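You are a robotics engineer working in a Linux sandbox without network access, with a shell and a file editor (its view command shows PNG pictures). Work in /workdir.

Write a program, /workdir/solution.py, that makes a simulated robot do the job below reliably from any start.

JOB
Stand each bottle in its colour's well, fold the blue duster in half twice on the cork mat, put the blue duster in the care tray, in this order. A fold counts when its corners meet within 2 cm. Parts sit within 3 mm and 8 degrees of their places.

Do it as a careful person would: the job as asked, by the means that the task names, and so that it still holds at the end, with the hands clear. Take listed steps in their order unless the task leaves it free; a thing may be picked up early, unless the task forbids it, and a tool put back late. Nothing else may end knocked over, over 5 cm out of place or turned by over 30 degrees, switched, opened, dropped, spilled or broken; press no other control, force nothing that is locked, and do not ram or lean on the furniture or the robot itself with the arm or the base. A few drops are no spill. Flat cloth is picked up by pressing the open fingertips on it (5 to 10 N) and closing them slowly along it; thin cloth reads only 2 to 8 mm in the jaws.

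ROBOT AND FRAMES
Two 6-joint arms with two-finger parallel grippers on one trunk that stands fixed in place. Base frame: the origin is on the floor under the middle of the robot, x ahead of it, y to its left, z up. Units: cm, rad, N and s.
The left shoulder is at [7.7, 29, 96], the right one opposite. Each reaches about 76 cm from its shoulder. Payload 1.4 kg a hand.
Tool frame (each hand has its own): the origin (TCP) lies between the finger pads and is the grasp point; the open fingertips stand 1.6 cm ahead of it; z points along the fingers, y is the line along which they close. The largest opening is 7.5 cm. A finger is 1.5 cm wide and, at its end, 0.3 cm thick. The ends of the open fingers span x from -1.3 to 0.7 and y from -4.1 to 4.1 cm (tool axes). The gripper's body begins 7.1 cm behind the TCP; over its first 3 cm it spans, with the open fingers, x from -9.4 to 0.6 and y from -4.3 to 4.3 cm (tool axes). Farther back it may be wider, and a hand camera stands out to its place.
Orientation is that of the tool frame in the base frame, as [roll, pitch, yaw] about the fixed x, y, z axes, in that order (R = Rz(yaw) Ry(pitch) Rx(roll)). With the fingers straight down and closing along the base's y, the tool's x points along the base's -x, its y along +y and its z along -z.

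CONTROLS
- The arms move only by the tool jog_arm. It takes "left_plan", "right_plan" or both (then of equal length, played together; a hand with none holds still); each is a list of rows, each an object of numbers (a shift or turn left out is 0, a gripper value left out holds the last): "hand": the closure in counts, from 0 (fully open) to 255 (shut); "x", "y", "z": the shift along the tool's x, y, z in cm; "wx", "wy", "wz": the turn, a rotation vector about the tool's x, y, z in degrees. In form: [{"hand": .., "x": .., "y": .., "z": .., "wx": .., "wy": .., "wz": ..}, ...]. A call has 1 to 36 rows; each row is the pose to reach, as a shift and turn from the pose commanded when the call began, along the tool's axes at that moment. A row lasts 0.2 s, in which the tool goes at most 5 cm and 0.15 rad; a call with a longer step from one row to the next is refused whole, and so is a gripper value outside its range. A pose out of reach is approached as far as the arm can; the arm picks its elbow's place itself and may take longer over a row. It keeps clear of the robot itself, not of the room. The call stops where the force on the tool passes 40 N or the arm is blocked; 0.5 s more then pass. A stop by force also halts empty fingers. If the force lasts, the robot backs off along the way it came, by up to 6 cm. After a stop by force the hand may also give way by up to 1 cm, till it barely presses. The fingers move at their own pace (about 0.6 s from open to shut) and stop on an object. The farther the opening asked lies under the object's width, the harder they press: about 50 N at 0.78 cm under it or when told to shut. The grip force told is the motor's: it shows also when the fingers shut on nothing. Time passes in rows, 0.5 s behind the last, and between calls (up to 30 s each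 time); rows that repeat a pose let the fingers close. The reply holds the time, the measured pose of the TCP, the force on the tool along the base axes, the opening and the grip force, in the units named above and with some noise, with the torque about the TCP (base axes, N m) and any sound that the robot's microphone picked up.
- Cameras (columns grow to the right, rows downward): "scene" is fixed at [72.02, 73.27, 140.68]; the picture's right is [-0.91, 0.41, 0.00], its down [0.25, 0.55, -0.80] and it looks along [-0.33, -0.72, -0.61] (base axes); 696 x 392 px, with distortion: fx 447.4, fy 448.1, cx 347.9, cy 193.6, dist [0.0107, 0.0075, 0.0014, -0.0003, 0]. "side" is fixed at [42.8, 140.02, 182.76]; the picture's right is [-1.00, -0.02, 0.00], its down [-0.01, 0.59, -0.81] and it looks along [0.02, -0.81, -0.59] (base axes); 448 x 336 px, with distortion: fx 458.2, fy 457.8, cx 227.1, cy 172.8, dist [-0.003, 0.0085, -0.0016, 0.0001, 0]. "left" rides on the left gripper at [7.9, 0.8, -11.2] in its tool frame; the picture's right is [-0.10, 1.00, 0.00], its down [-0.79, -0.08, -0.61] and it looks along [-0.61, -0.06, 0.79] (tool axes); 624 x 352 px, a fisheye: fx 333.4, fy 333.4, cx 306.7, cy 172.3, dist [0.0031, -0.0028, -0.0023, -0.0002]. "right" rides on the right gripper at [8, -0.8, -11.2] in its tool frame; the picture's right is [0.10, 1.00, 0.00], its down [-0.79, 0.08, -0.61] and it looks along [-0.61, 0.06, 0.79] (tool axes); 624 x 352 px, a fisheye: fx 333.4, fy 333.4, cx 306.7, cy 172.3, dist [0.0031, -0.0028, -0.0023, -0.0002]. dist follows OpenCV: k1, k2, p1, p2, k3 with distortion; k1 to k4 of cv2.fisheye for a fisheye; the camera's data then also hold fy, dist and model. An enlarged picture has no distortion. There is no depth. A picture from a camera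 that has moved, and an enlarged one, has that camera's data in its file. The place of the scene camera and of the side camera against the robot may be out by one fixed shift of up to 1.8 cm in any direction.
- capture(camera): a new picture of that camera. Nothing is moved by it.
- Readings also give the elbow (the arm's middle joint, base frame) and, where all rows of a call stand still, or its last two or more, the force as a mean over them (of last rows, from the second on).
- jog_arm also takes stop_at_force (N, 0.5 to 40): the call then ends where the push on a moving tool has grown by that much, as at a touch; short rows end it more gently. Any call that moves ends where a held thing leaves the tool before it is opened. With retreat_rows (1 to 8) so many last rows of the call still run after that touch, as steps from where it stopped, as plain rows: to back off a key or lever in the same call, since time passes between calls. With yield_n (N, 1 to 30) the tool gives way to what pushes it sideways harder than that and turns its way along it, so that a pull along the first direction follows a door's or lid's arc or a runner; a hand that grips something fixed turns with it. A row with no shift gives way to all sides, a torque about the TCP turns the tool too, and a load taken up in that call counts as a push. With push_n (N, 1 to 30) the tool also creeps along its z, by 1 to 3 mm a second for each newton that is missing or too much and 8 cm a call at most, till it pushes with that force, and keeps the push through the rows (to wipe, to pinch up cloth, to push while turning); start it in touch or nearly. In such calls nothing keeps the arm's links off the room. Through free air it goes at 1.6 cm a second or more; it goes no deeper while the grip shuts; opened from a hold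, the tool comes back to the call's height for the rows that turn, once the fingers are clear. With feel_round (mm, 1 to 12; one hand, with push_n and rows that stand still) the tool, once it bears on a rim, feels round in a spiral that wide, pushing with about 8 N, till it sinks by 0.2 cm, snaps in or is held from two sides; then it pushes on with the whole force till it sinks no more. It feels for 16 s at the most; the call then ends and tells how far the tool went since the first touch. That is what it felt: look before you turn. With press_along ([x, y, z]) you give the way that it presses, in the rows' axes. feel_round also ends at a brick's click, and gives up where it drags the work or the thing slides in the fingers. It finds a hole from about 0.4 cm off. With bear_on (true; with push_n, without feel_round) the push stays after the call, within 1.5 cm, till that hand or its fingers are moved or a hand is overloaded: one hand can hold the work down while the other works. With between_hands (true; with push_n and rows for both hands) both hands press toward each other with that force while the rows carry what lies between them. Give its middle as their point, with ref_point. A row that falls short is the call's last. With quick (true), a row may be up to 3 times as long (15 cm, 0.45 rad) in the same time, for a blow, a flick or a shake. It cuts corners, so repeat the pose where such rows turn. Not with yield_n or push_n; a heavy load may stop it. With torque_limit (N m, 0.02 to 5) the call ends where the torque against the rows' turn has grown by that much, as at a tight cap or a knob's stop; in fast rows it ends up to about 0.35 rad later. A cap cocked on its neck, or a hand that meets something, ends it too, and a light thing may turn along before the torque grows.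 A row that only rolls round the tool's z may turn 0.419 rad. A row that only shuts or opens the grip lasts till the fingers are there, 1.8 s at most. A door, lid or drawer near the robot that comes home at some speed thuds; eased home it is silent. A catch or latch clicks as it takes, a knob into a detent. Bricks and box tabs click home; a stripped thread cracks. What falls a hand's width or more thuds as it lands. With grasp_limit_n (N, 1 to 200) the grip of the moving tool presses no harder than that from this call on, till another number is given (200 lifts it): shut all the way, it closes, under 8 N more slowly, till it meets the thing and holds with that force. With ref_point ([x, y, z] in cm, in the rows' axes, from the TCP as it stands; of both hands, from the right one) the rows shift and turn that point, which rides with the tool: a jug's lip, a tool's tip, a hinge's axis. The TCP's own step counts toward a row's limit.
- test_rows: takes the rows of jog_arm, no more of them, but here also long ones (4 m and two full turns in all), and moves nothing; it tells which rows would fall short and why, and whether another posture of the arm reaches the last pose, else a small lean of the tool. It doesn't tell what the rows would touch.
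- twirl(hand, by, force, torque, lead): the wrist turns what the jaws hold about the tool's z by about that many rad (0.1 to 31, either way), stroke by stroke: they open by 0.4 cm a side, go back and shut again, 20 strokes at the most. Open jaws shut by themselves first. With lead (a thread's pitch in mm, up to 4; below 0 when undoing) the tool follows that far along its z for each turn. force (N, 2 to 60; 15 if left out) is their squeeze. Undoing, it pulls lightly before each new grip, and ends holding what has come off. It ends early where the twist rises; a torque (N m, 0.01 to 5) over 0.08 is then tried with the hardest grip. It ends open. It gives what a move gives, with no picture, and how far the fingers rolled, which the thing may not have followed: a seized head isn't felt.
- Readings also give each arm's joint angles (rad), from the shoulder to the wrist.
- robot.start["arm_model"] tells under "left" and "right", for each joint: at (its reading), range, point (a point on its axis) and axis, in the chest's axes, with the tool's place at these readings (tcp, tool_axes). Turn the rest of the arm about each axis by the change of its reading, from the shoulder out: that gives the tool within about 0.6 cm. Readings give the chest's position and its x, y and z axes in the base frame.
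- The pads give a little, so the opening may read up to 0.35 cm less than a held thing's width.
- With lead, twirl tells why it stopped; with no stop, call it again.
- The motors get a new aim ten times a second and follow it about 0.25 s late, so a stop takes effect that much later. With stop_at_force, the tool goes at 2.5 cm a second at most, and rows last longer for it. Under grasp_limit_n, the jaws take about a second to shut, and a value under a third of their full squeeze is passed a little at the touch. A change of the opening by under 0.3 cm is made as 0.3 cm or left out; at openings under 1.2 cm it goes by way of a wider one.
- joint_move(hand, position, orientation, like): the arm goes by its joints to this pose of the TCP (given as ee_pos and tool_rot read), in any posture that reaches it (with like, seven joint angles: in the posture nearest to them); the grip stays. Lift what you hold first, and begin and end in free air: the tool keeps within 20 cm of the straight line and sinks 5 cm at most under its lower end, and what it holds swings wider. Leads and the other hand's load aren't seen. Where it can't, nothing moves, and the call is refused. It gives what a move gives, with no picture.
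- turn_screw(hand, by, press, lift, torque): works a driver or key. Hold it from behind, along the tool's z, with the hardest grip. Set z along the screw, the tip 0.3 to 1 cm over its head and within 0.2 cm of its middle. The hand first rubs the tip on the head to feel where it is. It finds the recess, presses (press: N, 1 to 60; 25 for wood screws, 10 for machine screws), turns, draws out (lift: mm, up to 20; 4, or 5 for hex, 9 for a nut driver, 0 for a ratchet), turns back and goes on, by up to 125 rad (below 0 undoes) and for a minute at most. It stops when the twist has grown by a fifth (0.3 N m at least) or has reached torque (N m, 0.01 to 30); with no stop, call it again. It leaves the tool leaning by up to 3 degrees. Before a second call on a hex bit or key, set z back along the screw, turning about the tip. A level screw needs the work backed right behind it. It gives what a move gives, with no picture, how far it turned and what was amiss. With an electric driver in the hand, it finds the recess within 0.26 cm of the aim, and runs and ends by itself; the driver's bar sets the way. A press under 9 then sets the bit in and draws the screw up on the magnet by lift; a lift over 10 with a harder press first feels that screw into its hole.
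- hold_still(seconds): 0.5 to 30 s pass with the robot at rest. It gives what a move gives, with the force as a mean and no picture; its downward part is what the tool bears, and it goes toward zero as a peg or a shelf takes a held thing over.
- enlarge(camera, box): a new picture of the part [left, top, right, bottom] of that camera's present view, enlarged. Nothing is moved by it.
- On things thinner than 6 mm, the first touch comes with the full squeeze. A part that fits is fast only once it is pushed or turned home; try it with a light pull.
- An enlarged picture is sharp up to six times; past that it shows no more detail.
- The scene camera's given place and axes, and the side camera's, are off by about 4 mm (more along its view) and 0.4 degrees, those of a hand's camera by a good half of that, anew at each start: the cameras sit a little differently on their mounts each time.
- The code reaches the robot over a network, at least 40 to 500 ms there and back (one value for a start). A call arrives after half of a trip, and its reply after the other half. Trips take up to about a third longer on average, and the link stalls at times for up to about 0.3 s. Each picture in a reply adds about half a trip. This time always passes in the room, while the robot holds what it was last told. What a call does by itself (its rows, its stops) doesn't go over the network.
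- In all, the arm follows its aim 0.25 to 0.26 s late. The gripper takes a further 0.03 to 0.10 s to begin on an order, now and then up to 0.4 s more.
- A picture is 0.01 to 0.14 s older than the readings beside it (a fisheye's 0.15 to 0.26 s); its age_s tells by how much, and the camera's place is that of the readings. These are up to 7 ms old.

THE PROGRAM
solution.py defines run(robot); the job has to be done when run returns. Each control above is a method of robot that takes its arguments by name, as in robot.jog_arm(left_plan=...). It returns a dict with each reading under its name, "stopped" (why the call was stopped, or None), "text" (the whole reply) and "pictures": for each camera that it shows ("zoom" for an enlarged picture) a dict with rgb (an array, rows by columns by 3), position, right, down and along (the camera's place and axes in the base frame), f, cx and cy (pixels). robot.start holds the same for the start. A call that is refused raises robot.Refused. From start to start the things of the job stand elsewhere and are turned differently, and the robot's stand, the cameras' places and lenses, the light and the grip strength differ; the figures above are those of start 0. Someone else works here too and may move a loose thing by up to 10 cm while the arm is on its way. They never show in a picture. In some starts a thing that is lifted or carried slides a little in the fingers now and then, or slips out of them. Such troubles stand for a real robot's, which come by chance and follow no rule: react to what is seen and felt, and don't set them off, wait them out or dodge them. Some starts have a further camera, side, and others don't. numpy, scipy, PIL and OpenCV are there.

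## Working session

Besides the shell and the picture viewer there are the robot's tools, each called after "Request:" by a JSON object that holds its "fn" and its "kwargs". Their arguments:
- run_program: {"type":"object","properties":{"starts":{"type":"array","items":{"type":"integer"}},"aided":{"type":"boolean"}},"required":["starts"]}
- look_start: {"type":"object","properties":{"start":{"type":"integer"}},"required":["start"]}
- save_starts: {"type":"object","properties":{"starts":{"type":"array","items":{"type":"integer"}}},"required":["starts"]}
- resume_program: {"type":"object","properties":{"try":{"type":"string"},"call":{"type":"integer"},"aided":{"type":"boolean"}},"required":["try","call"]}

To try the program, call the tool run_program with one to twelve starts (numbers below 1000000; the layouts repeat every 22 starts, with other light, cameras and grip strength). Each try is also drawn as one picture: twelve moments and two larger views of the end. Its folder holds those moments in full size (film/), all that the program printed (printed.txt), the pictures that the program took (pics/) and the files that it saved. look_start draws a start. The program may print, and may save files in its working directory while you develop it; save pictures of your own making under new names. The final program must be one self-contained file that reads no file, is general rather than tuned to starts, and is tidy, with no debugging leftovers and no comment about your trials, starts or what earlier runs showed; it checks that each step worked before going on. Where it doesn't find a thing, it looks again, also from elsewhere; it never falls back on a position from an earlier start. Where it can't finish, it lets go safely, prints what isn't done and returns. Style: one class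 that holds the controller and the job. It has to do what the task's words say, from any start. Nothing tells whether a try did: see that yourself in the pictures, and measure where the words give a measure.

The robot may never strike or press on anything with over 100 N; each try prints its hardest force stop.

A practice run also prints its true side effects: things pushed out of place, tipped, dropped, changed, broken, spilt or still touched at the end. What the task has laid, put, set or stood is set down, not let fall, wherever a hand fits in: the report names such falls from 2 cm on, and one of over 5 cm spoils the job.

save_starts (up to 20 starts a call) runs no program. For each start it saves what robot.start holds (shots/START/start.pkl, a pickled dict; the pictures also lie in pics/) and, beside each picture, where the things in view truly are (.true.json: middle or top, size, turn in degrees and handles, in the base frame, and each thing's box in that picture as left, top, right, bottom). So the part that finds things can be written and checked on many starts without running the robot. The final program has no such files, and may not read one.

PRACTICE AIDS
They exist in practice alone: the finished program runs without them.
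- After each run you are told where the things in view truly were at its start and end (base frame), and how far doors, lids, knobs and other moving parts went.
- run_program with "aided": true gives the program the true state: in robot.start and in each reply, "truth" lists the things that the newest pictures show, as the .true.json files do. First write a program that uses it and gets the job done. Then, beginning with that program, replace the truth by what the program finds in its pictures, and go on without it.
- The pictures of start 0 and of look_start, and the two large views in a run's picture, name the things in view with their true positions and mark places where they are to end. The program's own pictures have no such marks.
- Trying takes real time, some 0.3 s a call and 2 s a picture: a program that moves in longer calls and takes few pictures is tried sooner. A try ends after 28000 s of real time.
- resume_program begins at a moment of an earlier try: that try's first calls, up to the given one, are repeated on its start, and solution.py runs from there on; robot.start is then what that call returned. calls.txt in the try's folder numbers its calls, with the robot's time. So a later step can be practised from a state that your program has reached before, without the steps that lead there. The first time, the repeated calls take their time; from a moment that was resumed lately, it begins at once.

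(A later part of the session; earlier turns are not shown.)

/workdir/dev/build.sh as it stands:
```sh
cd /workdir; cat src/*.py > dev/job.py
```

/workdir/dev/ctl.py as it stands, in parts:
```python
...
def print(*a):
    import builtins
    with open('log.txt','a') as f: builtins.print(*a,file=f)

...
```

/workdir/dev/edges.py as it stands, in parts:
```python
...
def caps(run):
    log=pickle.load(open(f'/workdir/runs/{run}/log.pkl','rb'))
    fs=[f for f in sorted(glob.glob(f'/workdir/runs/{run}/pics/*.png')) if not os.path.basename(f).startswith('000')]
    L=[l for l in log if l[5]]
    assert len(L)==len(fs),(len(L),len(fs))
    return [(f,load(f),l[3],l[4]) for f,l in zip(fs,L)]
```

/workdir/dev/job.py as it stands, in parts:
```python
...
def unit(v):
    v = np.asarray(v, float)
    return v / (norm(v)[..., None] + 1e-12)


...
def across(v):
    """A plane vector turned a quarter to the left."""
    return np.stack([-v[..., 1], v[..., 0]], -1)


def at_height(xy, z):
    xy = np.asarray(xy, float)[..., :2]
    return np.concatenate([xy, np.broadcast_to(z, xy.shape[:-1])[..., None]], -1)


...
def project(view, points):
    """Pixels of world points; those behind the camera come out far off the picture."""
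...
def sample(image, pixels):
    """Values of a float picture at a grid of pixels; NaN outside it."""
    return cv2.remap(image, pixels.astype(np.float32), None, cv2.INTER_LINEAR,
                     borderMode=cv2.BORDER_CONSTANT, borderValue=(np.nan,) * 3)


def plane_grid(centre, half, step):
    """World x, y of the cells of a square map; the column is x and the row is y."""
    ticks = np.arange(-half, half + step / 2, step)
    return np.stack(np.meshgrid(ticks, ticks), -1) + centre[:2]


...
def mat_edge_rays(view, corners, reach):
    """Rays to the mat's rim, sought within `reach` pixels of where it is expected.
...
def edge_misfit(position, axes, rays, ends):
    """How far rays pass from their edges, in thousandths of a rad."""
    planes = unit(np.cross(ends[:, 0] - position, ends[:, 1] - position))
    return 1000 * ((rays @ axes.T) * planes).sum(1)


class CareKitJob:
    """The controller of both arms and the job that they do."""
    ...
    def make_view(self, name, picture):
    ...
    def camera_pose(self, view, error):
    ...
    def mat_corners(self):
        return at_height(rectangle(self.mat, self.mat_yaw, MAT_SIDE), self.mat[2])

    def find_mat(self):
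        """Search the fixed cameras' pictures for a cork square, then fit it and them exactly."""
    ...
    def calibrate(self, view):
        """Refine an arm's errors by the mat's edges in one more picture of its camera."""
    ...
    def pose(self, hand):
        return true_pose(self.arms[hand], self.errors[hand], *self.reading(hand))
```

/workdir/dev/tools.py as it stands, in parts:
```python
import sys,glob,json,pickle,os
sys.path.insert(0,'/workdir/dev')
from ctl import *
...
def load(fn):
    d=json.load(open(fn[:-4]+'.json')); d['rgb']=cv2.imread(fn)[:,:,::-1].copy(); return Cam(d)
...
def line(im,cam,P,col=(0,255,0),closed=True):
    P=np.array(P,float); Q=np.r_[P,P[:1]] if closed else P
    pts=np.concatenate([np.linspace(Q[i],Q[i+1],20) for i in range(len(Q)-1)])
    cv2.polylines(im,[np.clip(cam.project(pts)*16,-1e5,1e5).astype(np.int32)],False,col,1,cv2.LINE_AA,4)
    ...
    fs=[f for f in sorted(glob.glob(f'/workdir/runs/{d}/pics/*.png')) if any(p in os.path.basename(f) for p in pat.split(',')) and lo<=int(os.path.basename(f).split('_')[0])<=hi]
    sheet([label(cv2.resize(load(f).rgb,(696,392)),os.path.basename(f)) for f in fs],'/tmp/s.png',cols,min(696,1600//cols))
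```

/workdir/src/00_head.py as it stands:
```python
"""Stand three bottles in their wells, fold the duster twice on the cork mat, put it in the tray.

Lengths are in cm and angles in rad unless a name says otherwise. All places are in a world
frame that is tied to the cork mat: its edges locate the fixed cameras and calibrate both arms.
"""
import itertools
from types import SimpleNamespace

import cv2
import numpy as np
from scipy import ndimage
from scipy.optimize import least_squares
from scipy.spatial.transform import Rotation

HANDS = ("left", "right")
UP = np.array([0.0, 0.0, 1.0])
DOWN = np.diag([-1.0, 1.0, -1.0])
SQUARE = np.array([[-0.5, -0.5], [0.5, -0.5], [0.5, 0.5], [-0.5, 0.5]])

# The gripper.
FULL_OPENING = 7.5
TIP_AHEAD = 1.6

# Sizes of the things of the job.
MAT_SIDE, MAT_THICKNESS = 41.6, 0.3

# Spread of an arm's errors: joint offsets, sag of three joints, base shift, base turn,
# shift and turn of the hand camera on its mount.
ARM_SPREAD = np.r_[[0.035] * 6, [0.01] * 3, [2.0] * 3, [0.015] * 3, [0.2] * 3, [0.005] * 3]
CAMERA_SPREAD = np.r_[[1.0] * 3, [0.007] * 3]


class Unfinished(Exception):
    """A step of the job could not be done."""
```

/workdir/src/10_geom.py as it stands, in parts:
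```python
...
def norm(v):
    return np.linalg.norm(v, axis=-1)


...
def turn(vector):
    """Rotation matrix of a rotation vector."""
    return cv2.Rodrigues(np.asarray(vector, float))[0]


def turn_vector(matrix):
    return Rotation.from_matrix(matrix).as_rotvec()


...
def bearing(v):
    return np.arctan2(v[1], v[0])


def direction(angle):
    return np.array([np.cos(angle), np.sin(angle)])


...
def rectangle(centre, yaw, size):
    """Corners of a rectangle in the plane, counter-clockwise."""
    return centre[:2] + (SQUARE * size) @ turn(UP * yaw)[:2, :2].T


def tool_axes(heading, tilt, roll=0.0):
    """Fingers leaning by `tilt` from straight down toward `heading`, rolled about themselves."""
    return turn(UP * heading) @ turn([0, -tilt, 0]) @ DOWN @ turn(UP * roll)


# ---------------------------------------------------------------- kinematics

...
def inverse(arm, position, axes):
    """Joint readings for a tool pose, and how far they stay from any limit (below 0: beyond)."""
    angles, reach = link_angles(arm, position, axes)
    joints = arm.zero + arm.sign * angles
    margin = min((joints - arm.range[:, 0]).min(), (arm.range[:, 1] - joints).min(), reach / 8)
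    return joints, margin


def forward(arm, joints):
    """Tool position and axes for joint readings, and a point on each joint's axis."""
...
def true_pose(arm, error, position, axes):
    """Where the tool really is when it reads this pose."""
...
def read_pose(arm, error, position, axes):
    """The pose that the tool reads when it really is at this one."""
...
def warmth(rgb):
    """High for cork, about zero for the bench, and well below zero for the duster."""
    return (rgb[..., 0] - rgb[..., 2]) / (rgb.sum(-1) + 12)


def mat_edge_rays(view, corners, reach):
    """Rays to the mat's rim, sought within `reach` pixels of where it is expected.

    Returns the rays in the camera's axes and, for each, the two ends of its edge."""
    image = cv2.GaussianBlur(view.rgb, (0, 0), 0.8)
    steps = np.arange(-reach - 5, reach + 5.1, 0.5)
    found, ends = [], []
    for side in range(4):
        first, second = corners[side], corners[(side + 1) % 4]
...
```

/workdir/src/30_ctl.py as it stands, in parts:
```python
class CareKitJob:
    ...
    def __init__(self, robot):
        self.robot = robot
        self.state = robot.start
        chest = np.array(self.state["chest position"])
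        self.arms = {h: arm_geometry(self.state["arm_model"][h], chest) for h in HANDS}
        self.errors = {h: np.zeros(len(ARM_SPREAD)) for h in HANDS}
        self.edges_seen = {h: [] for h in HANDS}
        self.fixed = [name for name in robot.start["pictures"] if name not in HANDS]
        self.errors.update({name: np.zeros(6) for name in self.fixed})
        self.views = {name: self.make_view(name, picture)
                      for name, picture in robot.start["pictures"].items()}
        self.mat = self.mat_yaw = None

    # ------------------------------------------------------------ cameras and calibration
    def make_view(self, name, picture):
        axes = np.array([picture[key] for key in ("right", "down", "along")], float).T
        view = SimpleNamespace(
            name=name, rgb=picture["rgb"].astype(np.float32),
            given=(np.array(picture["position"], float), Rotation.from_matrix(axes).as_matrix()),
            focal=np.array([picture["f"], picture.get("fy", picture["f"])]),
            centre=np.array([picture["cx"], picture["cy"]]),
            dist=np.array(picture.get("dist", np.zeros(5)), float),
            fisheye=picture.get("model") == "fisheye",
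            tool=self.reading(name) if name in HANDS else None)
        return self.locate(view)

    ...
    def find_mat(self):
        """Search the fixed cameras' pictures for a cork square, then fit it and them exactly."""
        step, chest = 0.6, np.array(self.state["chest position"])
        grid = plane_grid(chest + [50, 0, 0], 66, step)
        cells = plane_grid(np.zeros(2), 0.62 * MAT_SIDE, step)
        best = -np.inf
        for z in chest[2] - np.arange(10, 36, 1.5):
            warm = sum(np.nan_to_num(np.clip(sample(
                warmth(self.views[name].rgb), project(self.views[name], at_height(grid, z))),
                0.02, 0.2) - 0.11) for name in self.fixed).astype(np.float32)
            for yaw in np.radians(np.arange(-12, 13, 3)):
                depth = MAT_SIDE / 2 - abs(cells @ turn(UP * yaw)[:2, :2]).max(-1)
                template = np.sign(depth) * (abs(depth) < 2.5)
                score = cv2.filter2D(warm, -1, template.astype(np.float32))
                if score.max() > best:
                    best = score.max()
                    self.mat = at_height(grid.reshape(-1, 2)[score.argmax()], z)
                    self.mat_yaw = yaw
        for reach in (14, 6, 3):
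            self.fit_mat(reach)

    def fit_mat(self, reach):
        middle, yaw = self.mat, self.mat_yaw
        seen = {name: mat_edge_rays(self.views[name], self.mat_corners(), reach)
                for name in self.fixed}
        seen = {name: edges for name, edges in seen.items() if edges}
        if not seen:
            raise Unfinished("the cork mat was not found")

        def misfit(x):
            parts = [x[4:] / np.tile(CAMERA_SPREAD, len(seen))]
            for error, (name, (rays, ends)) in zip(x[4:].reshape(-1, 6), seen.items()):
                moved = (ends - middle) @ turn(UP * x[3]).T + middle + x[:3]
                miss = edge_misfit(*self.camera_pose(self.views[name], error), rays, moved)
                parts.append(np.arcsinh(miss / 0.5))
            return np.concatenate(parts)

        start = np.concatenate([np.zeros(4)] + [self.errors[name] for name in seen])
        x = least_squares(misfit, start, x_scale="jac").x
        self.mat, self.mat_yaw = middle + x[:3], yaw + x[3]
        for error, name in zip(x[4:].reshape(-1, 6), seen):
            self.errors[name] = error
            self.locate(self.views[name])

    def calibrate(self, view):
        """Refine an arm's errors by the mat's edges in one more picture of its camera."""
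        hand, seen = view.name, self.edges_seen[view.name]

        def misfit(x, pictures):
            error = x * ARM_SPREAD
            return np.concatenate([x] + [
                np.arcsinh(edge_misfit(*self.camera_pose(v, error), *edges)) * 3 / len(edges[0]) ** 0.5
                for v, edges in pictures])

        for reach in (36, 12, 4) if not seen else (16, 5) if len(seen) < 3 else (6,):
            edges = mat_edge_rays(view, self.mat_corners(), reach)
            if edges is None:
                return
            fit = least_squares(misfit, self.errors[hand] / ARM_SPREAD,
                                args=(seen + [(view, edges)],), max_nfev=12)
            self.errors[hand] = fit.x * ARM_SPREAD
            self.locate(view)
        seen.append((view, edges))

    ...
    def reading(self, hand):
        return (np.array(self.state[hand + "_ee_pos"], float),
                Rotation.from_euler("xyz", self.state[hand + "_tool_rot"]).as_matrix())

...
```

```bash
cd /workdir; sed -i 's/MAT_SIDE, MAT_THICKNESS = 41.6/MAT_SIDE, MAT_THICKNESS = 42.0/' src/00_head.py; sh dev/build.sh
cat > dev/t.py <<'E'
import sys,pickle,json,time,glob,os; sys.path.insert(0,'/workdir/dev')
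from job import *
np.set_printoptions(precision=2,suppress=True,linewidth=200)
def start(s): return pickle.load(open(f'/workdir/shots/{s}/start.pkl','rb'))
def truth(s):
    T={}
    for c in('scene','side','right','left'):
        for t in json.load(open(f'/workdir/shots/{s}/pics/000_{c}.true.json'))['things']: T.setdefault(t['name'],{}).update(t)
    return T
def pic(fn):
    d=json.load(open(fn[:-4]+'.json')); d['rgb']=cv2.imread(fn)[:,:,::-1].copy(); return d
def sheet(ims,out='/tmp/s.png',cols=3,w=560):
    ims=[cv2.resize(np.nan_to_num(i).astype(np.uint8),(w,int(w*ims[0].shape[0]/ims[0].shape[1])),interpolation=cv2.INTER_AREA) for i in ims]
    while len(ims)%cols: ims.append(ims[0]*0)
    cv2.imwrite(out,np.vstack([np.hstack(ims[i:i+cols]) for i in range(0,len(ims),cols)])[:,:,::-1])
def label(im,t): im=np.nan_to_num(im).astype(np.uint8).copy(); cv2.putText(im,t,(4,18),0,.6,(255,255,0),2); return im
E
cat > /tmp/a.py <<'E'
import sys; sys.path.insert(0,'/workdir/dev')
from t import *
for run,s in(('004_start0',0),('004_start22',22)):
    j=CareKitJob(SimpleNamespace(start=start(s))); j.find_mat()
    log=[l for l in pickle.load(open(f'/workdir/runs/{run}/log.pkl','rb')) if l[5]]
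    fs=[f for f in sorted(glob.glob(f'/workdir/runs/{run}/pics/*.png')) if not os.path.basename(f).startswith('000')]
    for f,l in zip(fs,log):
        j.state=l[3]; h=list(l[5])[0]; v=j.make_view(h,pic(f)); p0=j.pose(h)[0]; t0=time.time(); j.calibrate(v)
        e=mat_edge_rays(v,j.mat_corners(),4)
        print(h,j.pose(h)[0]-p0,e and np.median(abs(edge_misfit(v.position,v.axes,*e))).round(2),'%.1f'%(time.time()-t0),end='|')
    for h in HANDS: print('\n',h,j.errors[h]/ARM_SPREAD,np.array([np.median(abs(edge_misfit(*j.camera_pose(v,j.errors[h]),*e))) for v,e in j.edges_seen[h]]))
j=CareKitJob(SimpleNamespace(start=start(3))); j.find_mat(); off=j.mat-[48,17.5,74.3]; print(off,np.degrees(j.mat_yaw))
v=j.make_view('scene',pic('/workdir/runs/007_start3/pics/002_zoom.png'))
g=plane_grid(np.array([53,-25])+off[:2],12,.025); im=sample(v.rgb,project(v,at_height(g,77+off[2])))
m=(np.nan_to_num(im.max(-1)-im.min(-1))>70)|((im[...,1]-im[...,0])>30)
cs,hi=cv2.findContours(m.astype(np.uint8),cv2.RETR_CCOMP,cv2.CHAIN_APPROX_NONE)
for c in cs:
    if len(c)>300: e=cv2.fitEllipse(c); print(np.array(e[0])*.025+g[0,0]-off[:2],np.array(e[1])*.025)
a=np.nan_to_num(im[:,330:680]).astype(np.uint8)
v=j.make_view('side',pic('/workdir/runs/007_start3/pics/005_zoom.png'))
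b=np.array([59.5,-8.3,74])+off; side=at_height(across(unit((b-v.position)[:2])),0)
u,w=np.meshgrid(np.arange(-4,4,.025),np.arange(12.5,-11.5,-.025)); im2=sample(v.rgb,project(v,b+u[...,None]*side+w[...,None]*UP))
im2=np.nan_to_num(im2).astype(np.uint8)
for k in range(0,12): cv2.line(im2,(0,int((12.5-k)/.025)),(319,int((12.5-k)/.025)),(255,0,255),1)
for k in(-2,-1,0,1,2): cv2.line(im2,(160+40*k,0),(160+40*k,600),(255,0,255),1)
cv2.imwrite('/tmp/s.png',np.hstack([a[:600],im2[:600]])[:,:,::-1])
E
python3 /tmp/a.py
```

```text
left [ 1.02 -0.03 -0.25] 0.25 0.2|right [ 0.37 -0.76 -0.17] 0.27 0.2|left [-0.3  -0.11 -0.09] 0.25 0.2|left [-0.01  0.03  0.  ] 0.31 0.3|left [-0.02 -0.25 -0.17] 0.54 0.3|left [0.2  0.09 0.01] 0.23 0.4|left [ 0.08  0.04 -0.04] 0.26 0.4|left [-0.14 -0.19 -0.09] 0.4 0.5|left [0.13 0.04 0.03] 1.4 0.5|left [0.02 0.01 0.03] 0.6 0.7|left [-0.01  0.02 -0.02] 0.26 0.7|left [-0.01  0.    0.02] 0.44 0.8|left [-0.04  0.21 -0.04] 0.39 1.0|right [-0.02 -0.21 -0.12] 0.27 0.2|right [ 0.08 -0.2   0.01] 0.29 0.3|right [-0.14  0.05 -0.12] 0.56 0.2|right [ 0.67  0.32 -0.19] 0.27 0.3|right [-0.03 -0.   -0.05] 0.22 0.5|right [ 0.   -0.05  0.07] 0.53 0.5|right [ 0.01 -0.06  0.04] 0.54 0.6|right [-0.01  0.04  0.  ] 0.27 0.7|right [ 0.05 -0.    0.15] 1.09 0.7|
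 left [-0.04  0.42 -0.3   1.31  0.12 -1.19  0.28  0.45  0.54  0.9  -0.49 -0.33 -0.01 -1.13  0.02  0.01  0.4  -0.84 -0.55 -1.21  0.07] [0.46 0.87 1.68 1.29 0.25 0.58 0.6  3.1  0.73 0.43 0.51 0.4 ]

 right [-0.16 -0.09  0.12  0.06 -1.15  0.02  0.98 -0.43  0.92  0.48 -0.63 -0.21 -0.05 -1.04 -0.07  0.62  0.63  0.2  -0.72 -1.14 -0.18] [0.34 0.83 1.52 0.71 0.51 0.35 0.52 0.55 0.31 1.11]
left [0.11 1.75 0.1 ] 0.2 0.2|right [-0.11  0.92 -0.06] 0.17 0.2|left [-0.23  0.01 -0.  ] 0.19 0.3|left [-0.01  0.05 -0.11] 0.28 0.3|left [ 0.07 -0.25 -0.02] 0.59 0.3|left [ 0.13  0.11 -0.04] 0.3 0.4|left [ 0.12  0.03 -0.07] 0.27 0.4|left [-0.2  -0.19 -0.1 ] 0.32 0.5|left [0.06 0.02 0.05] 0.71 0.5|left [0.04 0.   0.01] 0.43 0.6|left [-0.14  0.05 -0.01] 0.28 0.6|left [-0.01 -0.01 -0.01] 0.49 0.6|left [0.02 0.15 0.03] 0.41 0.8|right [ 0.3  -0.13 -0.08] 0.24 0.2|right [-0.09  0.08 -0.04] 0.19 0.2|right [-0.11  0.03 -0.  ] 0.75 0.2|right [ 0.14  0.1  -0.09] 0.33 0.3|right [0.06 0.01 0.02] 0.38 0.3|right [-0.13 -0.03  0.04] 0.43 0.4|right [ 0.02 -0.12 -0.06] 0.21 0.5|right [-0.    0.01 -0.03] 0.2 0.4|right [0.03 0.02 0.14] 0.52 0.6|
 left [ 0.04  0.6   0.09  0.9   0.11 -1.43  0.24 -0.2   1.33  0.46  0.45 -0.04  0.01 -1.3  -0.02  0.31  0.38 -0.75 -0.75 -0.9   0.1 ] [0.54 0.68 1.46 0.92 0.26 0.59 0.59 0.62 0.45 0.31 0.69 0.4 ]

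 right [-0.25 -0.21  0.53 -0.46 -1.15 -0.06  0.97  0.19  0.7   0.19  0.38  0.07 -0.18 -0.98 -0.11  0.63 -0.21  0.26 -0.18 -0.76  0.05] [0.4  0.67 1.2  0.82 0.26 0.53 0.52 0.26 0.27 0.56]
[ 0.73  0.14 -0.19] 0.10645712850589412
[ 53.64 -17.61] [5.5  5.52]
[ 53.65 -17.61] [4.27 4.28]
[ 53.66 -25.03] [5.71 5.73]
[ 53.66 -25.02] [4.07 4.09]
[ 53.67 -32.43] [5.65 5.71]
[ 53.68 -32.43] [4.11 4.13]
```

View /tmp/s.png

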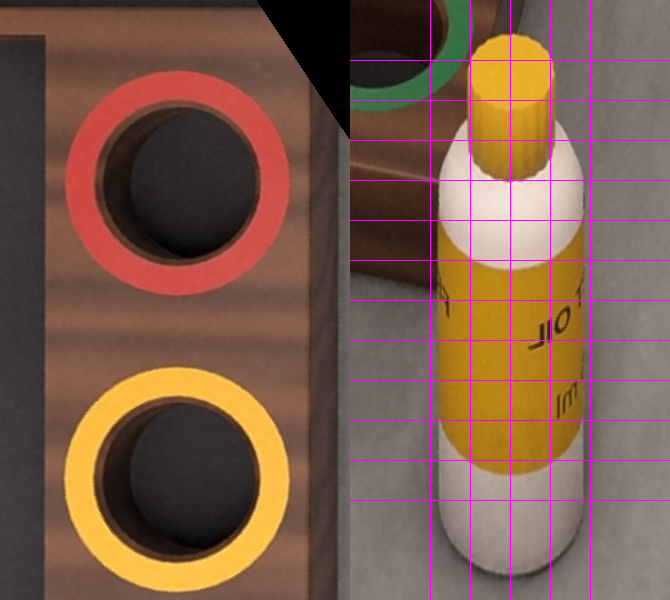

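```bash
cd /workdir; cat > /tmp/a.py <<'E'
import sys; sys.path.insert(0,'/workdir/dev')
from t import *
rows={}
for s in range(40):
    j=CareKitJob(SimpleNamespace(start=start(s))); j.find_mat(); T=truth(s); off=j.mat-T['cork mat']['top']
    for h in HANDS: j.calibrate(j.views[h])
    for n in('scene','side','right'):
        v=j.views[n]
        c=rectangle(j.mat,j.mat_yaw,MAT_SIDE+3); P=np.concatenate([np.linspace(c[i],c[(i+1)%4],30) for i in range(4)])
        px=sample(v.rgb,project(v,at_height(P,j.mat[2]))[None])[0]; px=px[np.isfinite(px[:,0])]; px=px[(abs(warmth(px))<.13)&(px.sum(1)>150)]
        grey=np.median(px,0); gain=grey.mean()/grey
        def add(k,P):
            x=sample(v.rgb,project(v,np.array(P,float).reshape(1,-1,3)))[0]*gain; x=x[np.isfinite(x[:,0])]
            if len(x): rows.setdefault(k,[]).append(np.median(x,0)/grey.mean())
        rows.setdefault('grey',[]).append(grey/100)
        add('cork',at_height(rectangle(j.mat,0,30),j.mat[2]))
        add('blue',[T['blue duster']['centre']+off])
        for nm,k in(('polish bottle','green'),('fret oil bottle','yellow'),('cleaner bottle','red')):
            b=np.array(T[nm]['centre'])+off; d=at_height(unit((v.position-b)[:2]),0)
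            add(k+' cap',[b+[0,0,5.4]]); add(k+' label',[b+d*1.75+[0,0,z] for z in np.linspace(-2.3,1.6,9)]); add('white',[b+d*1.75+[0,0,-4.2]])
        for k,dy in(('green',7.4),('yellow',0),('red',-7.4)):
            w=np.array(T['care tray']['top'])+off+[14.6,dy,2.4]
            add(k+' ring',[w+2.45*np.r_[direction(a),0] for a in range(7)])
        add('wood',[w+[x,3.7,0] for x in(-2,0,2)])
for k,x in rows.items():
    x=np.array(x); r,g,b=x.T; m=x.max(1)
    print('%-13s'%k,'val',np.percentile(m,[8,50,92]),'r-g',np.percentile((r-g)/m,[8,50,92]),'g-b',np.percentile((g-b)/m,[8,50,92]))
E
python3 /tmp/a.py
```

```text
grey          val [1.08 1.26 1.46] r-g [-0.03  0.01  0.06] g-b [-0.02  0.03  0.07]
cork          val [1.19 1.29 1.33] r-g [0.24 0.25 0.27] g-b [0.23 0.25 0.25]
blue          val [0.63 1.27 1.44] r-g [-0.26 -0.23 -0.14] g-b [-0.35 -0.31 -0.24]
green cap     val [0.41 0.88 1.  ] r-g [-0.59 -0.54 -0.08] g-b [0.08 0.36 0.39]
green label   val [0.29 0.59 0.72] r-g [-0.61 -0.58 -0.43] g-b [0.33 0.41 0.44]
white         val [0.34 1.03 1.19] r-g [0.02 0.04 0.06] g-b [0.02 0.04 0.06]
yellow cap    val [0.23 1.61 1.73] r-g [0.04 0.2  0.22] g-b [0.02 0.56 0.61]
yellow label  val [0.25 1.16 1.37] r-g [0.06 0.24 0.26] g-b [0.05 0.59 0.62]
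red cap       val [0.26 1.23 1.37] r-g [0.07 0.66 0.7 ] g-b [0.01 0.03 0.04]
red label     val [0.46 0.88 1.09] r-g [0.6  0.71 0.74] g-b [0.03 0.04 0.06]
green ring    val [0.72 0.82 0.88] r-g [-0.42 -0.35 -0.17] g-b [0.26 0.31 0.33]
yellow ring   val [1.17 1.44 1.53] r-g [0.17 0.19 0.21] g-b [0.33 0.44 0.51]
red ring      val [0.27 0.98 1.12] r-g [0.04 0.5  0.58] g-b [0.01 0.05 0.07]
wood          val [0.34 0.66 0.7 ] r-g [0.09 0.29 0.34] g-b [0.05 0.16 0.24]
```

```bash
cd /workdir; python3 - <<'E'
s=open('src/00_head.py').read()
s=s.replace('''TIP_AHEAD = 1.6
''','''TIP_AHEAD = 1.6
# Balls (x, y, z, radius in tool axes) that hold the hand behind its fingers, camera included.
HAND_BALLS = np.array([
    [-2, -2.2, -8.6, 2.7], [-2, 2.2, -8.6, 2.7], [-7, -2.2, -8.6, 2.7], [-7, 2.2, -8.6, 2.7],
    [-4.4, 0, -12.5, 3.8], [-4.4, 0, -17, 4.2], [-9, 0, -17, 3.8],
    [1.5, 0, -12, 1.1], [3.5, 0, -12, 1.1], [5.5, 0, -12, 1.1], [8.2, 0, -11.7, 2.0]])
# The same for one finger, with y counted from its pad.
FINGER_BALLS = np.array([[0, 0.2, 0.9, 0.7], [-0.8, 0.4, -1, 1.1], [-1.8, 0.7, -3.2, 1.6],
                         [-2.5, 1.0, -5.6, 2.1], [-6, 1.0, -5.8, 2.0]])
''')
s=s.replace('''42.0, 0.3
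''','''42.0, 0.3
COLOURS = ("red", "yellow", "green")
BOTTLE_RADIUS, BOTTLE_HEIGHT, LABEL_SPAN = 1.77, 10.8, (2.45, 7.45)
CAP_RADIUS, CAP_SPAN = 1.05, (9.0, 10.8)
BOTTLE_GRASP_HEIGHT = 7.0
RING_RADII = 2.1, 2.8
TRAY_SIZE, TRAY_HEIGHT, TRAY_FLOOR = np.array([29.6, 23.6]), 3.0, 0.6
WELLS_FROM_TRAY_MIDDLE, WELLS_FROM_TRAY_BED = 11.6, 14.6
''')
open('src/00_head.py','w').write(s)

s=open('src/10_geom.py').read()
s=s.replace('''def mat_edge_rays(''','''def shows_colour(rgb, colour):
    """Which values of a white-balanced picture have this colour."""
    rgb = np.nan_to_num(rgb)
    top = rgb.max(-1) + 4
    redder, greener = (rgb[..., 0] - rgb[..., 1]) / top, (rgb[..., 1] - rgb[..., 2]) / top
    if colour == "red":
        return (redder - greener > 0.33) & (top > 35)
    if colour == "yellow":
        return (greener > 0.35) & (redder > 0.05) & (redder < greener - 0.1) & (top > 60)
    return (redder < -0.15) & (greener > 0.15) & (top > 30)


def bottle_rim(view, foot, axis):
    """Points on the rims of a bottle's label and cap as a camera sees them, and points inside."""
    offset = view.position - foot
    toward = unit(offset - axis * (offset @ axis))
    side = np.cross(axis, toward)
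    rim, inside = [], []
    for radius, (low, high) in ((BOTTLE_RADIUS, LABEL_SPAN), (CAP_RADIUS, CAP_SPAN)):
        def surface(angle, z):
            return foot + z * axis + radius * (np.cos(angle) * toward + np.sin(angle) * side)

        top_shows = radius == CAP_RADIUS and offset @ axis > high
        for angle in np.linspace(-0.9, 0.9, 7):
            for point, inward in ((surface(angle, low), axis),
                                  (surface(angle + np.pi * top_shows, high), -axis)):
                rim.append(point)
                inside.append(point + 0.1 * inward)
        grazing = np.arccos(min(radius / (offset @ toward), 1))
        for sign, z in itertools.product((-1, 1), np.arange(low + 0.3, high, 0.5)):
            rim.append(surface(sign * grazing, z))
            inside.append(rim[-1] - 0.1 * sign * side)
    return np.array(rim), np.array(inside)


def colour_edges(view, colour, rim, inside, reach):
    """Where a colour ends near rim points: which were found, the pixels and the ways sought."""
    pixels = project(view, rim)
    inward = unit(project(view, inside) - pixels)
    steps = np.arange(-reach - 2, reach + 2.1, 0.5)
    strips = sample(view.rgb, pixels[:, None] + steps[:, None] * inward[:, None])
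    has = shows_colour(strips, colour)
    contrast = np.nan_to_num(norm(strips[:, 6:-2] - strips[:, 2:-6])) * (has[:, 8:] & ~has[:, :-8])
    contrast *= np.exp(-(steps[4:-4] / reach) ** 2 / 2)
    weight = np.maximum(contrast - 0.7 * contrast.max(1, keepdims=True), 0)
    found = contrast.max(1) > 12
    shift = weight @ steps[4:-4] / (weight.sum(1) + 1e-9)
    return found, pixels + shift[:, None] * inward, inward


def mat_edge_rays(''')
open('src/10_geom.py','w').write(s)

s=open('src/30_ctl.py').read()
s=s.replace('''        self.views = {name''','''        self.gains = {name: np.ones(3, np.float32) for name in self.errors}
        self.views = {name''')
s=s.replace('''picture["rgb"].astype(np.float32),''','''picture["rgb"] * self.gains[name],''')
s=s.replace('''        self.mat = self.mat_yaw = None
''','''        self.mat = self.mat_yaw = self.bench = None
        self.bottles, self.wells, self.tray = {}, {}, None
''')
s=s.replace('''            self.fit_mat(reach)
''','''            self.fit_mat(reach)
        self.bench = self.mat[2] - MAT_THICKNESS

    def balance(self, view):
        """Set a camera's colour gains so that the bench round the mat comes out mid grey."""
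        corners = rectangle(self.mat, self.mat_yaw, MAT_SIDE + 4)
        band = np.linspace(corners, np.roll(corners, 1, 0), 40)
        values = np.nan_to_num(sample(view.rgb, project(view, at_height(band, self.bench))))
        values = values[(abs(warmth(values)) < 0.13) & (values.sum(-1) > 150)]
        if len(values) > 10:
            gain = (125 / np.median(values, 0)).astype(np.float32)
            self.gains[view.name] *= gain
            view.rgb *= gain

    def look(self, name):
        """A new picture; one from a hand also refines that arm's calibration."""
        view = self.make_view(name, self.robot.capture(camera=name)["pictures"][name])
        if name in HANDS:
            self.calibrate(view)
        self.views[name] = view
        return view

    def look_closer(self, name, points):
        """An enlarged picture that holds these points, as far as the camera sees them."""
        size = self.views[name].rgb.shape[1::-1]
        pixels = project(self.views[name], points).reshape(-1, 2)
        low, high = np.clip([pixels.min(0), pixels.max(0)], 0, size)
        if (high - low).min() < 12:
            return self.look(name)
        reply = self.robot.enlarge(camera=name, box=[int(edge) for edge in (*low, *high)])
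        return self.make_view(name, reply["pictures"]["zoom"])
''')
s=s.replace('''        for reach in (36, 12, 4) if not seen else (16, 5) if len(seen) < 3 else (6,):''','''        seen[:] = seen[:4] + seen[4:][-6:]
        for reach in (36, 12, 4) if not seen else (16, 5) if len(seen) < 4 else (6,):''')
s+='''    def opening(self, hand):
        return self.state[hand + "_gripper_width"]

    def jog(self, plans, **options):
        self.state = self.robot.jog_arm(**{h + "_plan": rows for h, rows in plans.items()}, **options)
        return self.state["stopped"]

    def move(self, paths, speed=4.0, opening=None, **options):
        """Lead hands in step along straight lines through world poses, `speed` cm a row.

        Returns why the robot stopped early, or None."""
        begin = {hand: self.reading(hand) for hand in paths}
        track = {hand: [begin[hand]] for hand in paths}
        for goals in zip(*paths.values()):
            legs = {}
            for hand, goal in zip(paths, goals):
                position, axes = read_pose(self.arms[hand], self.errors[hand], *goal)
                start = track[hand][-1]
                legs[hand] = start, position - start[0], turn_vector(start[1].T @ axes)
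            count = int(max(max(norm(shift) / speed, norm(spin) / 0.14)
                            for _, shift, spin in legs.values())) + 1
            for hand, (start, shift, spin) in legs.items():
                track[hand] += [(start[0] + shift * part, start[1] @ turn(spin * part))
                                for part in np.arange(1, count + 1) / count]
        for first in range(0, len(track[hand]) - 1, 36):
            plans = {}
            for hand, poses in track.items():
                origin, axes = poses[first]
                plans[hand] = [make_row(axes.T @ (p - origin), turn_vector(axes.T @ r), opening)
                               for p, r in poses[first + 1:first + 37]]
            if self.jog(plans, **options):
                return self.state["stopped"]
        return None

    def shift(self, hand, by, **options):
        position, axes = self.pose(hand)
        return self.move({hand: [(position + by, axes)]}, **options)

    def settle(self, goals, within=0.12):
        """Work off what the soft joints leave of the way to these poses."""
        for _ in range(4):
            off = {hand: [goal] for hand, goal in goals.items()
                   if norm(self.pose(hand)[0] - goal[0]) > within}
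            if not off or self.move(off):
                return

    def set_fingers(self, hands, opening, **options):
        return self.jog({hand: [make_row(opening=opening)] for hand in hands}, **options)

    def margin(self, hand, pose):
        """How far a world pose stays from the arm's limits."""
        arm, error = self.arms[hand], self.errors[hand]
        real = true_pose(arm, error, *pose)
        return inverse(arm, 2 * pose[0] - real[0], pose[1] @ real[1].T @ pose[1])[1]

    def outward(self, hand, point):
        return bearing(point[:2] - self.arms[hand].base[:2])

    def reachable(self, hand, position, tilt=0.3, roll=0.0, heading=None):
        """The pose at this place whose lean is nearest to `tilt` and well within reach."""
        heading = self.outward(hand, position) if heading is None else heading
        poses = [(np.asarray(position, float), tool_axes(heading, lean, roll))
                 for lean in sorted(np.arange(0, 1.7, 0.06), key=lambda lean: abs(lean - tilt))]
        return max(poses, key=lambda pose: min(self.margin(hand, pose), 0.14))

    def body(self, hand, pose, opening):
        """Centres and radii of balls that hold the fingers, the hand and the forearm."""
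        finger = FINGER_BALLS + [0, opening / 2, 0, 0]
        balls = np.r_[finger, finger * [1, -1, 1, 1], HAND_BALLS]
        arm = self.arms[hand]
        points = forward(arm, inverse(arm, *pose)[0])[2]
        return (np.r_[pose[0] + balls[:, :3] @ pose[1].T, np.linspace(points[3], points[2], 5)],
                np.r_[balls[:, 3], [4.5] * 5])

    def clearance(self, centres, radii, ignore=None):
        """Least gap between balls and the bench, the tray and the bottles."""
        gaps = [centres[:, 2] - self.bench]
        if self.tray is not None:
            local = abs((centres[:, :2] - self.tray.middle) @ turn(UP * self.tray.yaw)[:2, :2])
            gaps.append(norm(np.maximum(np.c_[local - TRAY_SIZE / 2, gaps[0] - TRAY_HEIGHT], 0)))
        for colour, foot in self.bottles.items():
            if colour != ignore:
                aside, above = norm(centres[:, :2] - foot[:2]), centres[:, 2] - foot[2]
                for radius, top in ((BOTTLE_RADIUS, CAP_SPAN[0]), (CAP_RADIUS, CAP_SPAN[1])):
                    gaps.append(norm(np.maximum(np.c_[aside - radius, above - top], 0)))
        return (np.min(gaps, 0) - radii).min()

    def joint_path(self, hand, start, goal):
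        """Poses along an even turn of all joints, arched upward as far as the way needs."""
        arm = self.arms[hand]
        first, last = inverse(arm, *start)[0], inverse(arm, *goal)[0]
        parts = np.linspace(0, 1, 13)[1:-1]
        enough = min(3.0, *(self.clearance(*self.body(hand, pose, 5)) for pose in (start, goal)))
        for lift in (0, 0.12, 0.25, 0.4, 0.55):
            joints = first + parts[:, None] * (last - first)
            joints[:, 1] -= lift * np.sin(np.pi * parts) ** 0.5
            path = [forward(arm, angles)[:2] for angles in joints]
            if min(self.clearance(*self.body(hand, pose, 5)) for pose in path) > enough - 0.3:
                break
        return path

    def travel(self, goals, opening=None):
        """Move hands through free air to these poses."""
        paths = {hand: self.joint_path(hand, self.pose(hand), goal) for hand, goal in goals.items()}
        length = max(norm(self.pose(h)[0] - goal[0]) + 30 * norm(turn_vector(self.pose(h)[1].T @ goal[1]))
                     for h, goal in goals.items())
        every = 6 if length < 20 else 3 if length < 60 else 2
        return self.move({hand: paths[hand][every - 1::every] + [goals[hand]] for hand in goals},
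                         speed=4.8, opening=opening)

    def rest_pose(self, hand):
        """Drawn back beside the trunk, out of the way of the work and of the cameras."""
        base = self.arms[hand].base
        heading = 0.5 if hand == "left" else 0.25
        return self.reachable(hand, at_height(base[:2] + 21 * direction(heading), self.bench + 27), 0.3)

'''
open('src/30_ctl.py','w').write(s)
s=open('src/10_geom.py').read()
s=s.replace('''# ---------------------------------------------------------------- kinematics''','''def make_row(shift=(0, 0, 0), spin=(0, 0, 0), opening=None):
    row = dict(zip(("x", "y", "z", "wx", "wy", "wz"), np.r_[shift, np.degrees(spin)].tolist()))
    if opening is not None:
        row["hand"] = int(round(255 * (1 - opening / FULL_OPENING)))
    return row


# ---------------------------------------------------------------- kinematics''')
open('src/10_geom.py','w').write(s)
E
cat > src/40_bottles.py <<'E'
    # ------------------------------------------------------------ bottles and wells

    def search_well(self, colour, views, centre, half, step):
        """The best match of a coloured ring at the tray's height, and how much of it shows."""
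        grid = at_height(plane_grid(centre, half + 4, step), self.bench + TRAY_HEIGHT)
        radius = norm(plane_grid(np.zeros(2), 4, step))
        ring = (radius > RING_RADII[0]) & (radius < RING_RADII[1])
        around = ~ring & (radius > 1.2) & (radius < 3.6)
        template = (ring / ring.sum() - around / around.sum()).astype(np.float32)
        scores = [cv2.filter2D(shows_colour(sample(view.rgb, project(view, grid)), colour)
                               .astype(np.float32), -1, template) for view in views]
        best = np.argmax(sum(np.maximum(score, 0) for score in scores))
        return grid.reshape(-1, 3)[best], max(score.flat[best] for score in scores)

    def find_wells(self, views):
        """Find the three rings, and from them the tray. Tells whether all were seen."""
        found = {colour: self.search_well(colour, views, self.mat - [0, 20, 0], 45, 0.2)
                 for colour in COLOURS}
        rings = np.array([place[:2] for place, _ in found.values()])
        middle = rings.mean(0)
        if min(score for _, score in found.values()) < 0.25 or norm(rings - middle).max() > 9:
            return False
        self.wells = {colour: place for colour, (place, _) in found.items()}
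        away = across(np.linalg.svd(rings - middle)[2][0])
        away *= np.sign(away @ middle)
        self.tray = SimpleNamespace(middle=middle - WELLS_FROM_TRAY_MIDDLE * away,
                                    bed=middle - WELLS_FROM_TRAY_BED * away, yaw=bearing(away))
        return True

    def search_bottle(self, colour, views, centre, half, foot_z):
        """The foot of the best match of an upright bottle, and the match's score (up to 1)."""
        feet = at_height(plane_grid(centre, half, 0.3), foot_z)
        scores = []
        for view in views:
            has = shows_colour(view.rgb, colour).astype(np.float32)
            toward = at_height(unit(view.position[:2] - feet[..., :2]), 0) * BOTTLE_RADIUS
            side = np.cross(UP, toward)

            def share(*offsets):
                return np.nan_to_num(np.mean([sample(has, project(view, feet + offset))
                                              for offset in offsets], 0))

            label = share(*(0.75 * toward + 0.65 * k * side + z * UP
                            for k in (-1, 1) for z in (3.0, 5.0, 6.9)))
            cap = share(*(0.35 * k * side + z * UP for k in (-1, 1) for z in (9.3, 10.6)))
            blank = share(toward + 1.5 * UP, toward + 8.0 * UP, 1.4 * side + 4 * UP,
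                          -1.4 * side + 4 * UP, side + 10.5 * UP, -side + 10.5 * UP)
            scores.append(np.maximum(0.7 * label + 0.3 * cap - blank, 0))
        total = cv2.GaussianBlur(sum(scores), (0, 0), 1)
        return feet.reshape(-1, 3)[total.argmax()], max(s.flat[total.argmax()] for s in scores)

    def fit_bottle(self, colour, views, foot, axis, spread):
        """Fit a bottle to its rims in pictures; `spread` is the doubt in x, y, z and its lean.

        Returns its foot, its axis and the share of the rim that fits."""
        def placed(x):
            spin = turn(np.r_[x[3:] * spread[3], 0])
            middle = foot + BOTTLE_GRASP_HEIGHT * axis + x[:3] * spread[:3]
            return middle - BOTTLE_GRASP_HEIGHT * spin @ axis, spin

        def misfit(x):
            base, spin = placed(x)
            return np.concatenate([x] + [
                np.arcsinh(((project(view, base + rim @ spin.T) - pixels) * inward).sum(1) / 0.7)
                for view, rim, pixels, inward in seen])

        x = np.zeros(5)
        for reach in (0.9, 0.5, 0.25, 0.15):
            base, spin = placed(x)
            seen, count = [], 0
            for view in views:
                rim, inside = bottle_rim(view, base, spin @ axis)
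                pixels_per_cm = view.focal[0] / norm(view.position - base - 5 * axis)
                found, pixels, inward = colour_edges(view, colour, rim, inside,
                                                     max(2.0, reach * pixels_per_cm))
                seen.append((view, (rim[found] - base) @ spin, pixels[found], inward[found]))
                count += len(rim)
            fit = least_squares(misfit, x, max_nfev=15)
            x = fit.x
        base, spin = placed(x)
        return base, spin @ axis, (abs(fit.fun[5:]) < 1.5).sum() / count

    def find_bottle(self, colour, views):
        """Look for a bottle standing on the bench and note its place. Tells whether it was seen."""
        foot, score = self.search_bottle(colour, views, self.mat - [0, 15, 0], 40, self.bench)
        if score < 0.45:
            return False
        self.bottles[colour] = self.fit_bottle(colour, views, foot, UP, [0.6, 0.6, 0.1, 1e-3])[0]
        return True

E
sh dev/build.sh; cat > /tmp/a.py <<'E'
import sys; sys.path.insert(0,'/workdir/dev')
from t import *
for s in range(40):
    d=start(s)
    if s%2: del d['pictures']['side']
    j=CareKitJob(SimpleNamespace(start=d)); j.find_mat(); T=truth(s); off=j.mat-T['cork mat']['top']
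    for h in HANDS: j.calibrate(j.views[h])
    for v in j.views.values(): j.balance(v)
    V=[j.views[n] for n in j.fixed+['right']]
    t0=time.time(); ok=j.find_wells(V); o=''
    Rm=turn(UP*j.mat_yaw)
    def tw(p): return Rm.T@(p-j.mat)+T['cork mat']['top']
    if ok: o+=str(tw(at_height(j.tray.bed,77))[:2]-T['care tray']['top'][:2])+' %.1f'%np.degrees(j.tray.yaw)
    for nm,k in(('polish bottle','green'),('fret oil bottle','yellow'),('cleaner bottle','red')):
        o+=' '+(str(tw(j.bottles[k])-T[nm]['centre']+[0,0,5.4]) if j.find_bottle(k,V) else 'MISS')
    print(s,ok,o,'%.1f'%(time.time()-t0))
E
python3 /tmp/a.py
```

```text
0 True [-0.09  0.05] -0.0 [ 0.   -0.04  0.11] [-0.02 -0.03  0.07] [-0.02 -0.07  0.08] 1.9
1 True [-0.12  0.12] -0.0 [-0.08 -0.05  0.13] [ 0.06 -0.21 -0.01] [ 0.08 -0.03  0.06] 1.4
2 True [-0.15  0.07] -0.8 [-0.07  0.01  0.11] [ 0.02 -0.02  0.13] [ 0.01 -0.03  0.09] 1.7
3 True [0.07 0.11] -0.8 [ 0.02 -0.08  0.21] [ 0.1  -0.09  0.27] [ 0.05 -0.09  0.25] 1.3
4 True [-0.14 -0.05] -0.0 [-0.07 -0.01  0.06] [-0.06 -0.06  0.08] [-0.02 -0.11  0.1 ] 2.0
5 True [0.01 0.01] -0.8 [ 0.07 -0.03  0.09] [ 0.1  -0.04  0.11] [-0.05 -0.03  0.1 ] 1.3
6 True [-0.11 -0.12] -0.0 [ 0.03 -0.06  0.08] [ 0.05 -0.1   0.09] [-0.02 -0.08  0.06] 1.7
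7 True [-0.18 -0.01] -0.8 [ 0.04 -0.02  0.06] [-0.05 -0.17 -0.  ] [-0.1   0.01  0.09] 1.2
8 True [-0.08 -0.13] -0.0 [-0.12 -0.01  0.11] [-0.06 -0.06  0.07] [-0.02 -0.01  0.11] 1.8
9 True [-0.01 -0.03] -0.0 [-0.05  0.03  0.11] [-0.05 -0.19 -0.01] [-0.03 -0.05  0.09] 1.2
10 True [-0.03  0.02] -0.8 [-0.04 -0.01  0.1 ] [-0.01  0.    0.09] [-0.   -0.05  0.06] 1.6
11 True [ 0.03 -0.17] -0.0 [ 0.06 -0.1   0.11] [0.01 0.01 0.11] [-0.06 -0.05  0.11] 1.1
12 True [-0.15 -0.  ] -0.0 [ 0.03 -0.07  0.09] [-0.02 -0.04  0.11] [-0.03 -0.05  0.1 ] 1.9
13 True [-0.2   0.14] -0.8 [-0.09 -0.04  0.07] [-0.03  0.    0.06] [-0.05 -0.02  0.07] 1.3
14 True [-0.14 -0.02] -0.8 [-0.08 -0.08  0.09] [ 0.02 -0.02  0.1 ] [-0.03 -0.04  0.12] 1.6
15 True [-0.12 -0.  ] -0.8 [ 0.07 -0.05  0.1 ] [ 0.03 -0.03  0.11] [-0.08 -0.14 -0.01] 1.2
16 True [-0.13 -0.18] -0.0 [-0.01 -0.    0.08] [-0.09 -0.03  0.09] [-0.05 -0.04  0.08] 1.9
17 True [-0.23  0.04] -0.0 [-0.14  0.02  0.08] [-0.05 -0.01  0.09] [-0.07  0.01  0.03] 1.4
18 True [-0.06  0.1 ] -0.8 [0.01 0.01 0.15] [ 0.02 -0.01  0.16] [ 0.03 -0.04  0.17] 1.9
19 True [-0.04 -0.09] -0.0 [-0.02 -0.05  0.1 ] [ 0.02 -0.07  0.11] [-0.11 -0.24 -0.02] 1.2
20 True [-0.02 -0.01] -0.0 [ 0.07 -0.01  0.14] [ 0.01 -0.04  0.1 ] [ 0.06 -0.05  0.13] 1.8
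21 True [-0.14 -0.  ] -0.0 [-0.08  0.02  0.08] [ 0.02 -0.04  0.08] [-0.   -0.05  0.11] 1.1
22 True [-0.07  0.1 ] -0.8 [ 0.05 -0.03  0.12] [ 0.   -0.01  0.1 ] [-0.01 -0.06  0.1 ] 1.6
23 True [-0.16 -0.08] 0.8 [-0.12 -0.03  0.08] [ 0.04 -0.23 -0.01] [ 0.04 -0.03  0.04] 1.2
24 True [-0.13 -0.05] -0.0 [-0.09  0.01  0.11] [ 0.   -0.05  0.1 ] [ 0.   -0.23 -0.  ] 1.8
25 True [-0.04 -0.12] -0.0 [-0.02 -0.1   0.11] [ 0.07 -0.03  0.17] [-0.03 -0.06  0.11] 1.3
26 True [-0.03  0.06] -0.0 [-0.07  0.01  0.11] [-0.05 -0.07  0.13] [-0.   -0.09  0.14] 1.7
27 True [-0.11  0.17] -0.8 [ 0.04 -0.02  0.13] [ 0.06 -0.05  0.11] [-0.05 -0.02  0.11] 1.2
28 True [-0.03  0.25] -0.8 [ 0.04 -0.05  0.1 ] [ 0.   -0.14  0.08] [ 0.01 -0.08  0.1 ] 1.7
29 True [-0.16 -0.11] -0.0 [ 0.03 -0.01  0.06] [-0.02 -0.01  0.07] [-0.09 -0.02  0.06] 0.7
30 True [-0.23 -0.03] 0.0 [-0.11 -0.01  0.07] [-0.1  -0.06  0.06] [-0.03 -0.02  0.09] 1.0
31 True [-0.07 -0.02] -0.0 [-0.05  0.02  0.12] [-0.05 -0.21  0.  ] [-0.06 -0.06  0.1 ] 0.7
32 True [-0.09  0.06] -0.8 [-0.04 -0.01  0.1 ] [-0.01  0.    0.1 ] [0.  0.  0.1] 1.1
33 True [-0.09 -0.01] -0.0 [ 0.06 -0.05  0.12] [-0.  -0.1  0.1] [-0.08 -0.04  0.11] 0.8
34 True [-0.24 -0.09] -0.0 [-0.02 -0.05  0.07] [-0.06 -0.    0.07] [-0.07 -0.02  0.08] 1.2
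35 True [-0.13 -0.13] -0.0 [-0.13 -0.01  0.02] [-0.02  0.05  0.05] [-0.07 -0.04  0.05] 0.7
36 True [-0.07  0.05] -0.0 [-0.07 -0.07  0.09] [ 0.05 -0.    0.08] [-0.05 -0.02  0.09] 1.0
37 True [-0.09 -0.08] -0.0 [ 0.02 -0.03  0.08] [-0.01 -0.02  0.09] [-0.03 -0.04  0.11] 0.7
38 True [-0.24 -0.09] -0.0 [-0.07 -0.01  0.03] [-0.1  -0.06  0.09] [-0.09 -0.09  0.04] 1.0
39 True [-0.11  0.04] -0.8 [-0.07 -0.01  0.08] [-0.   -0.02  0.07] [-0.02 -0.05  0.05] 0.7
```

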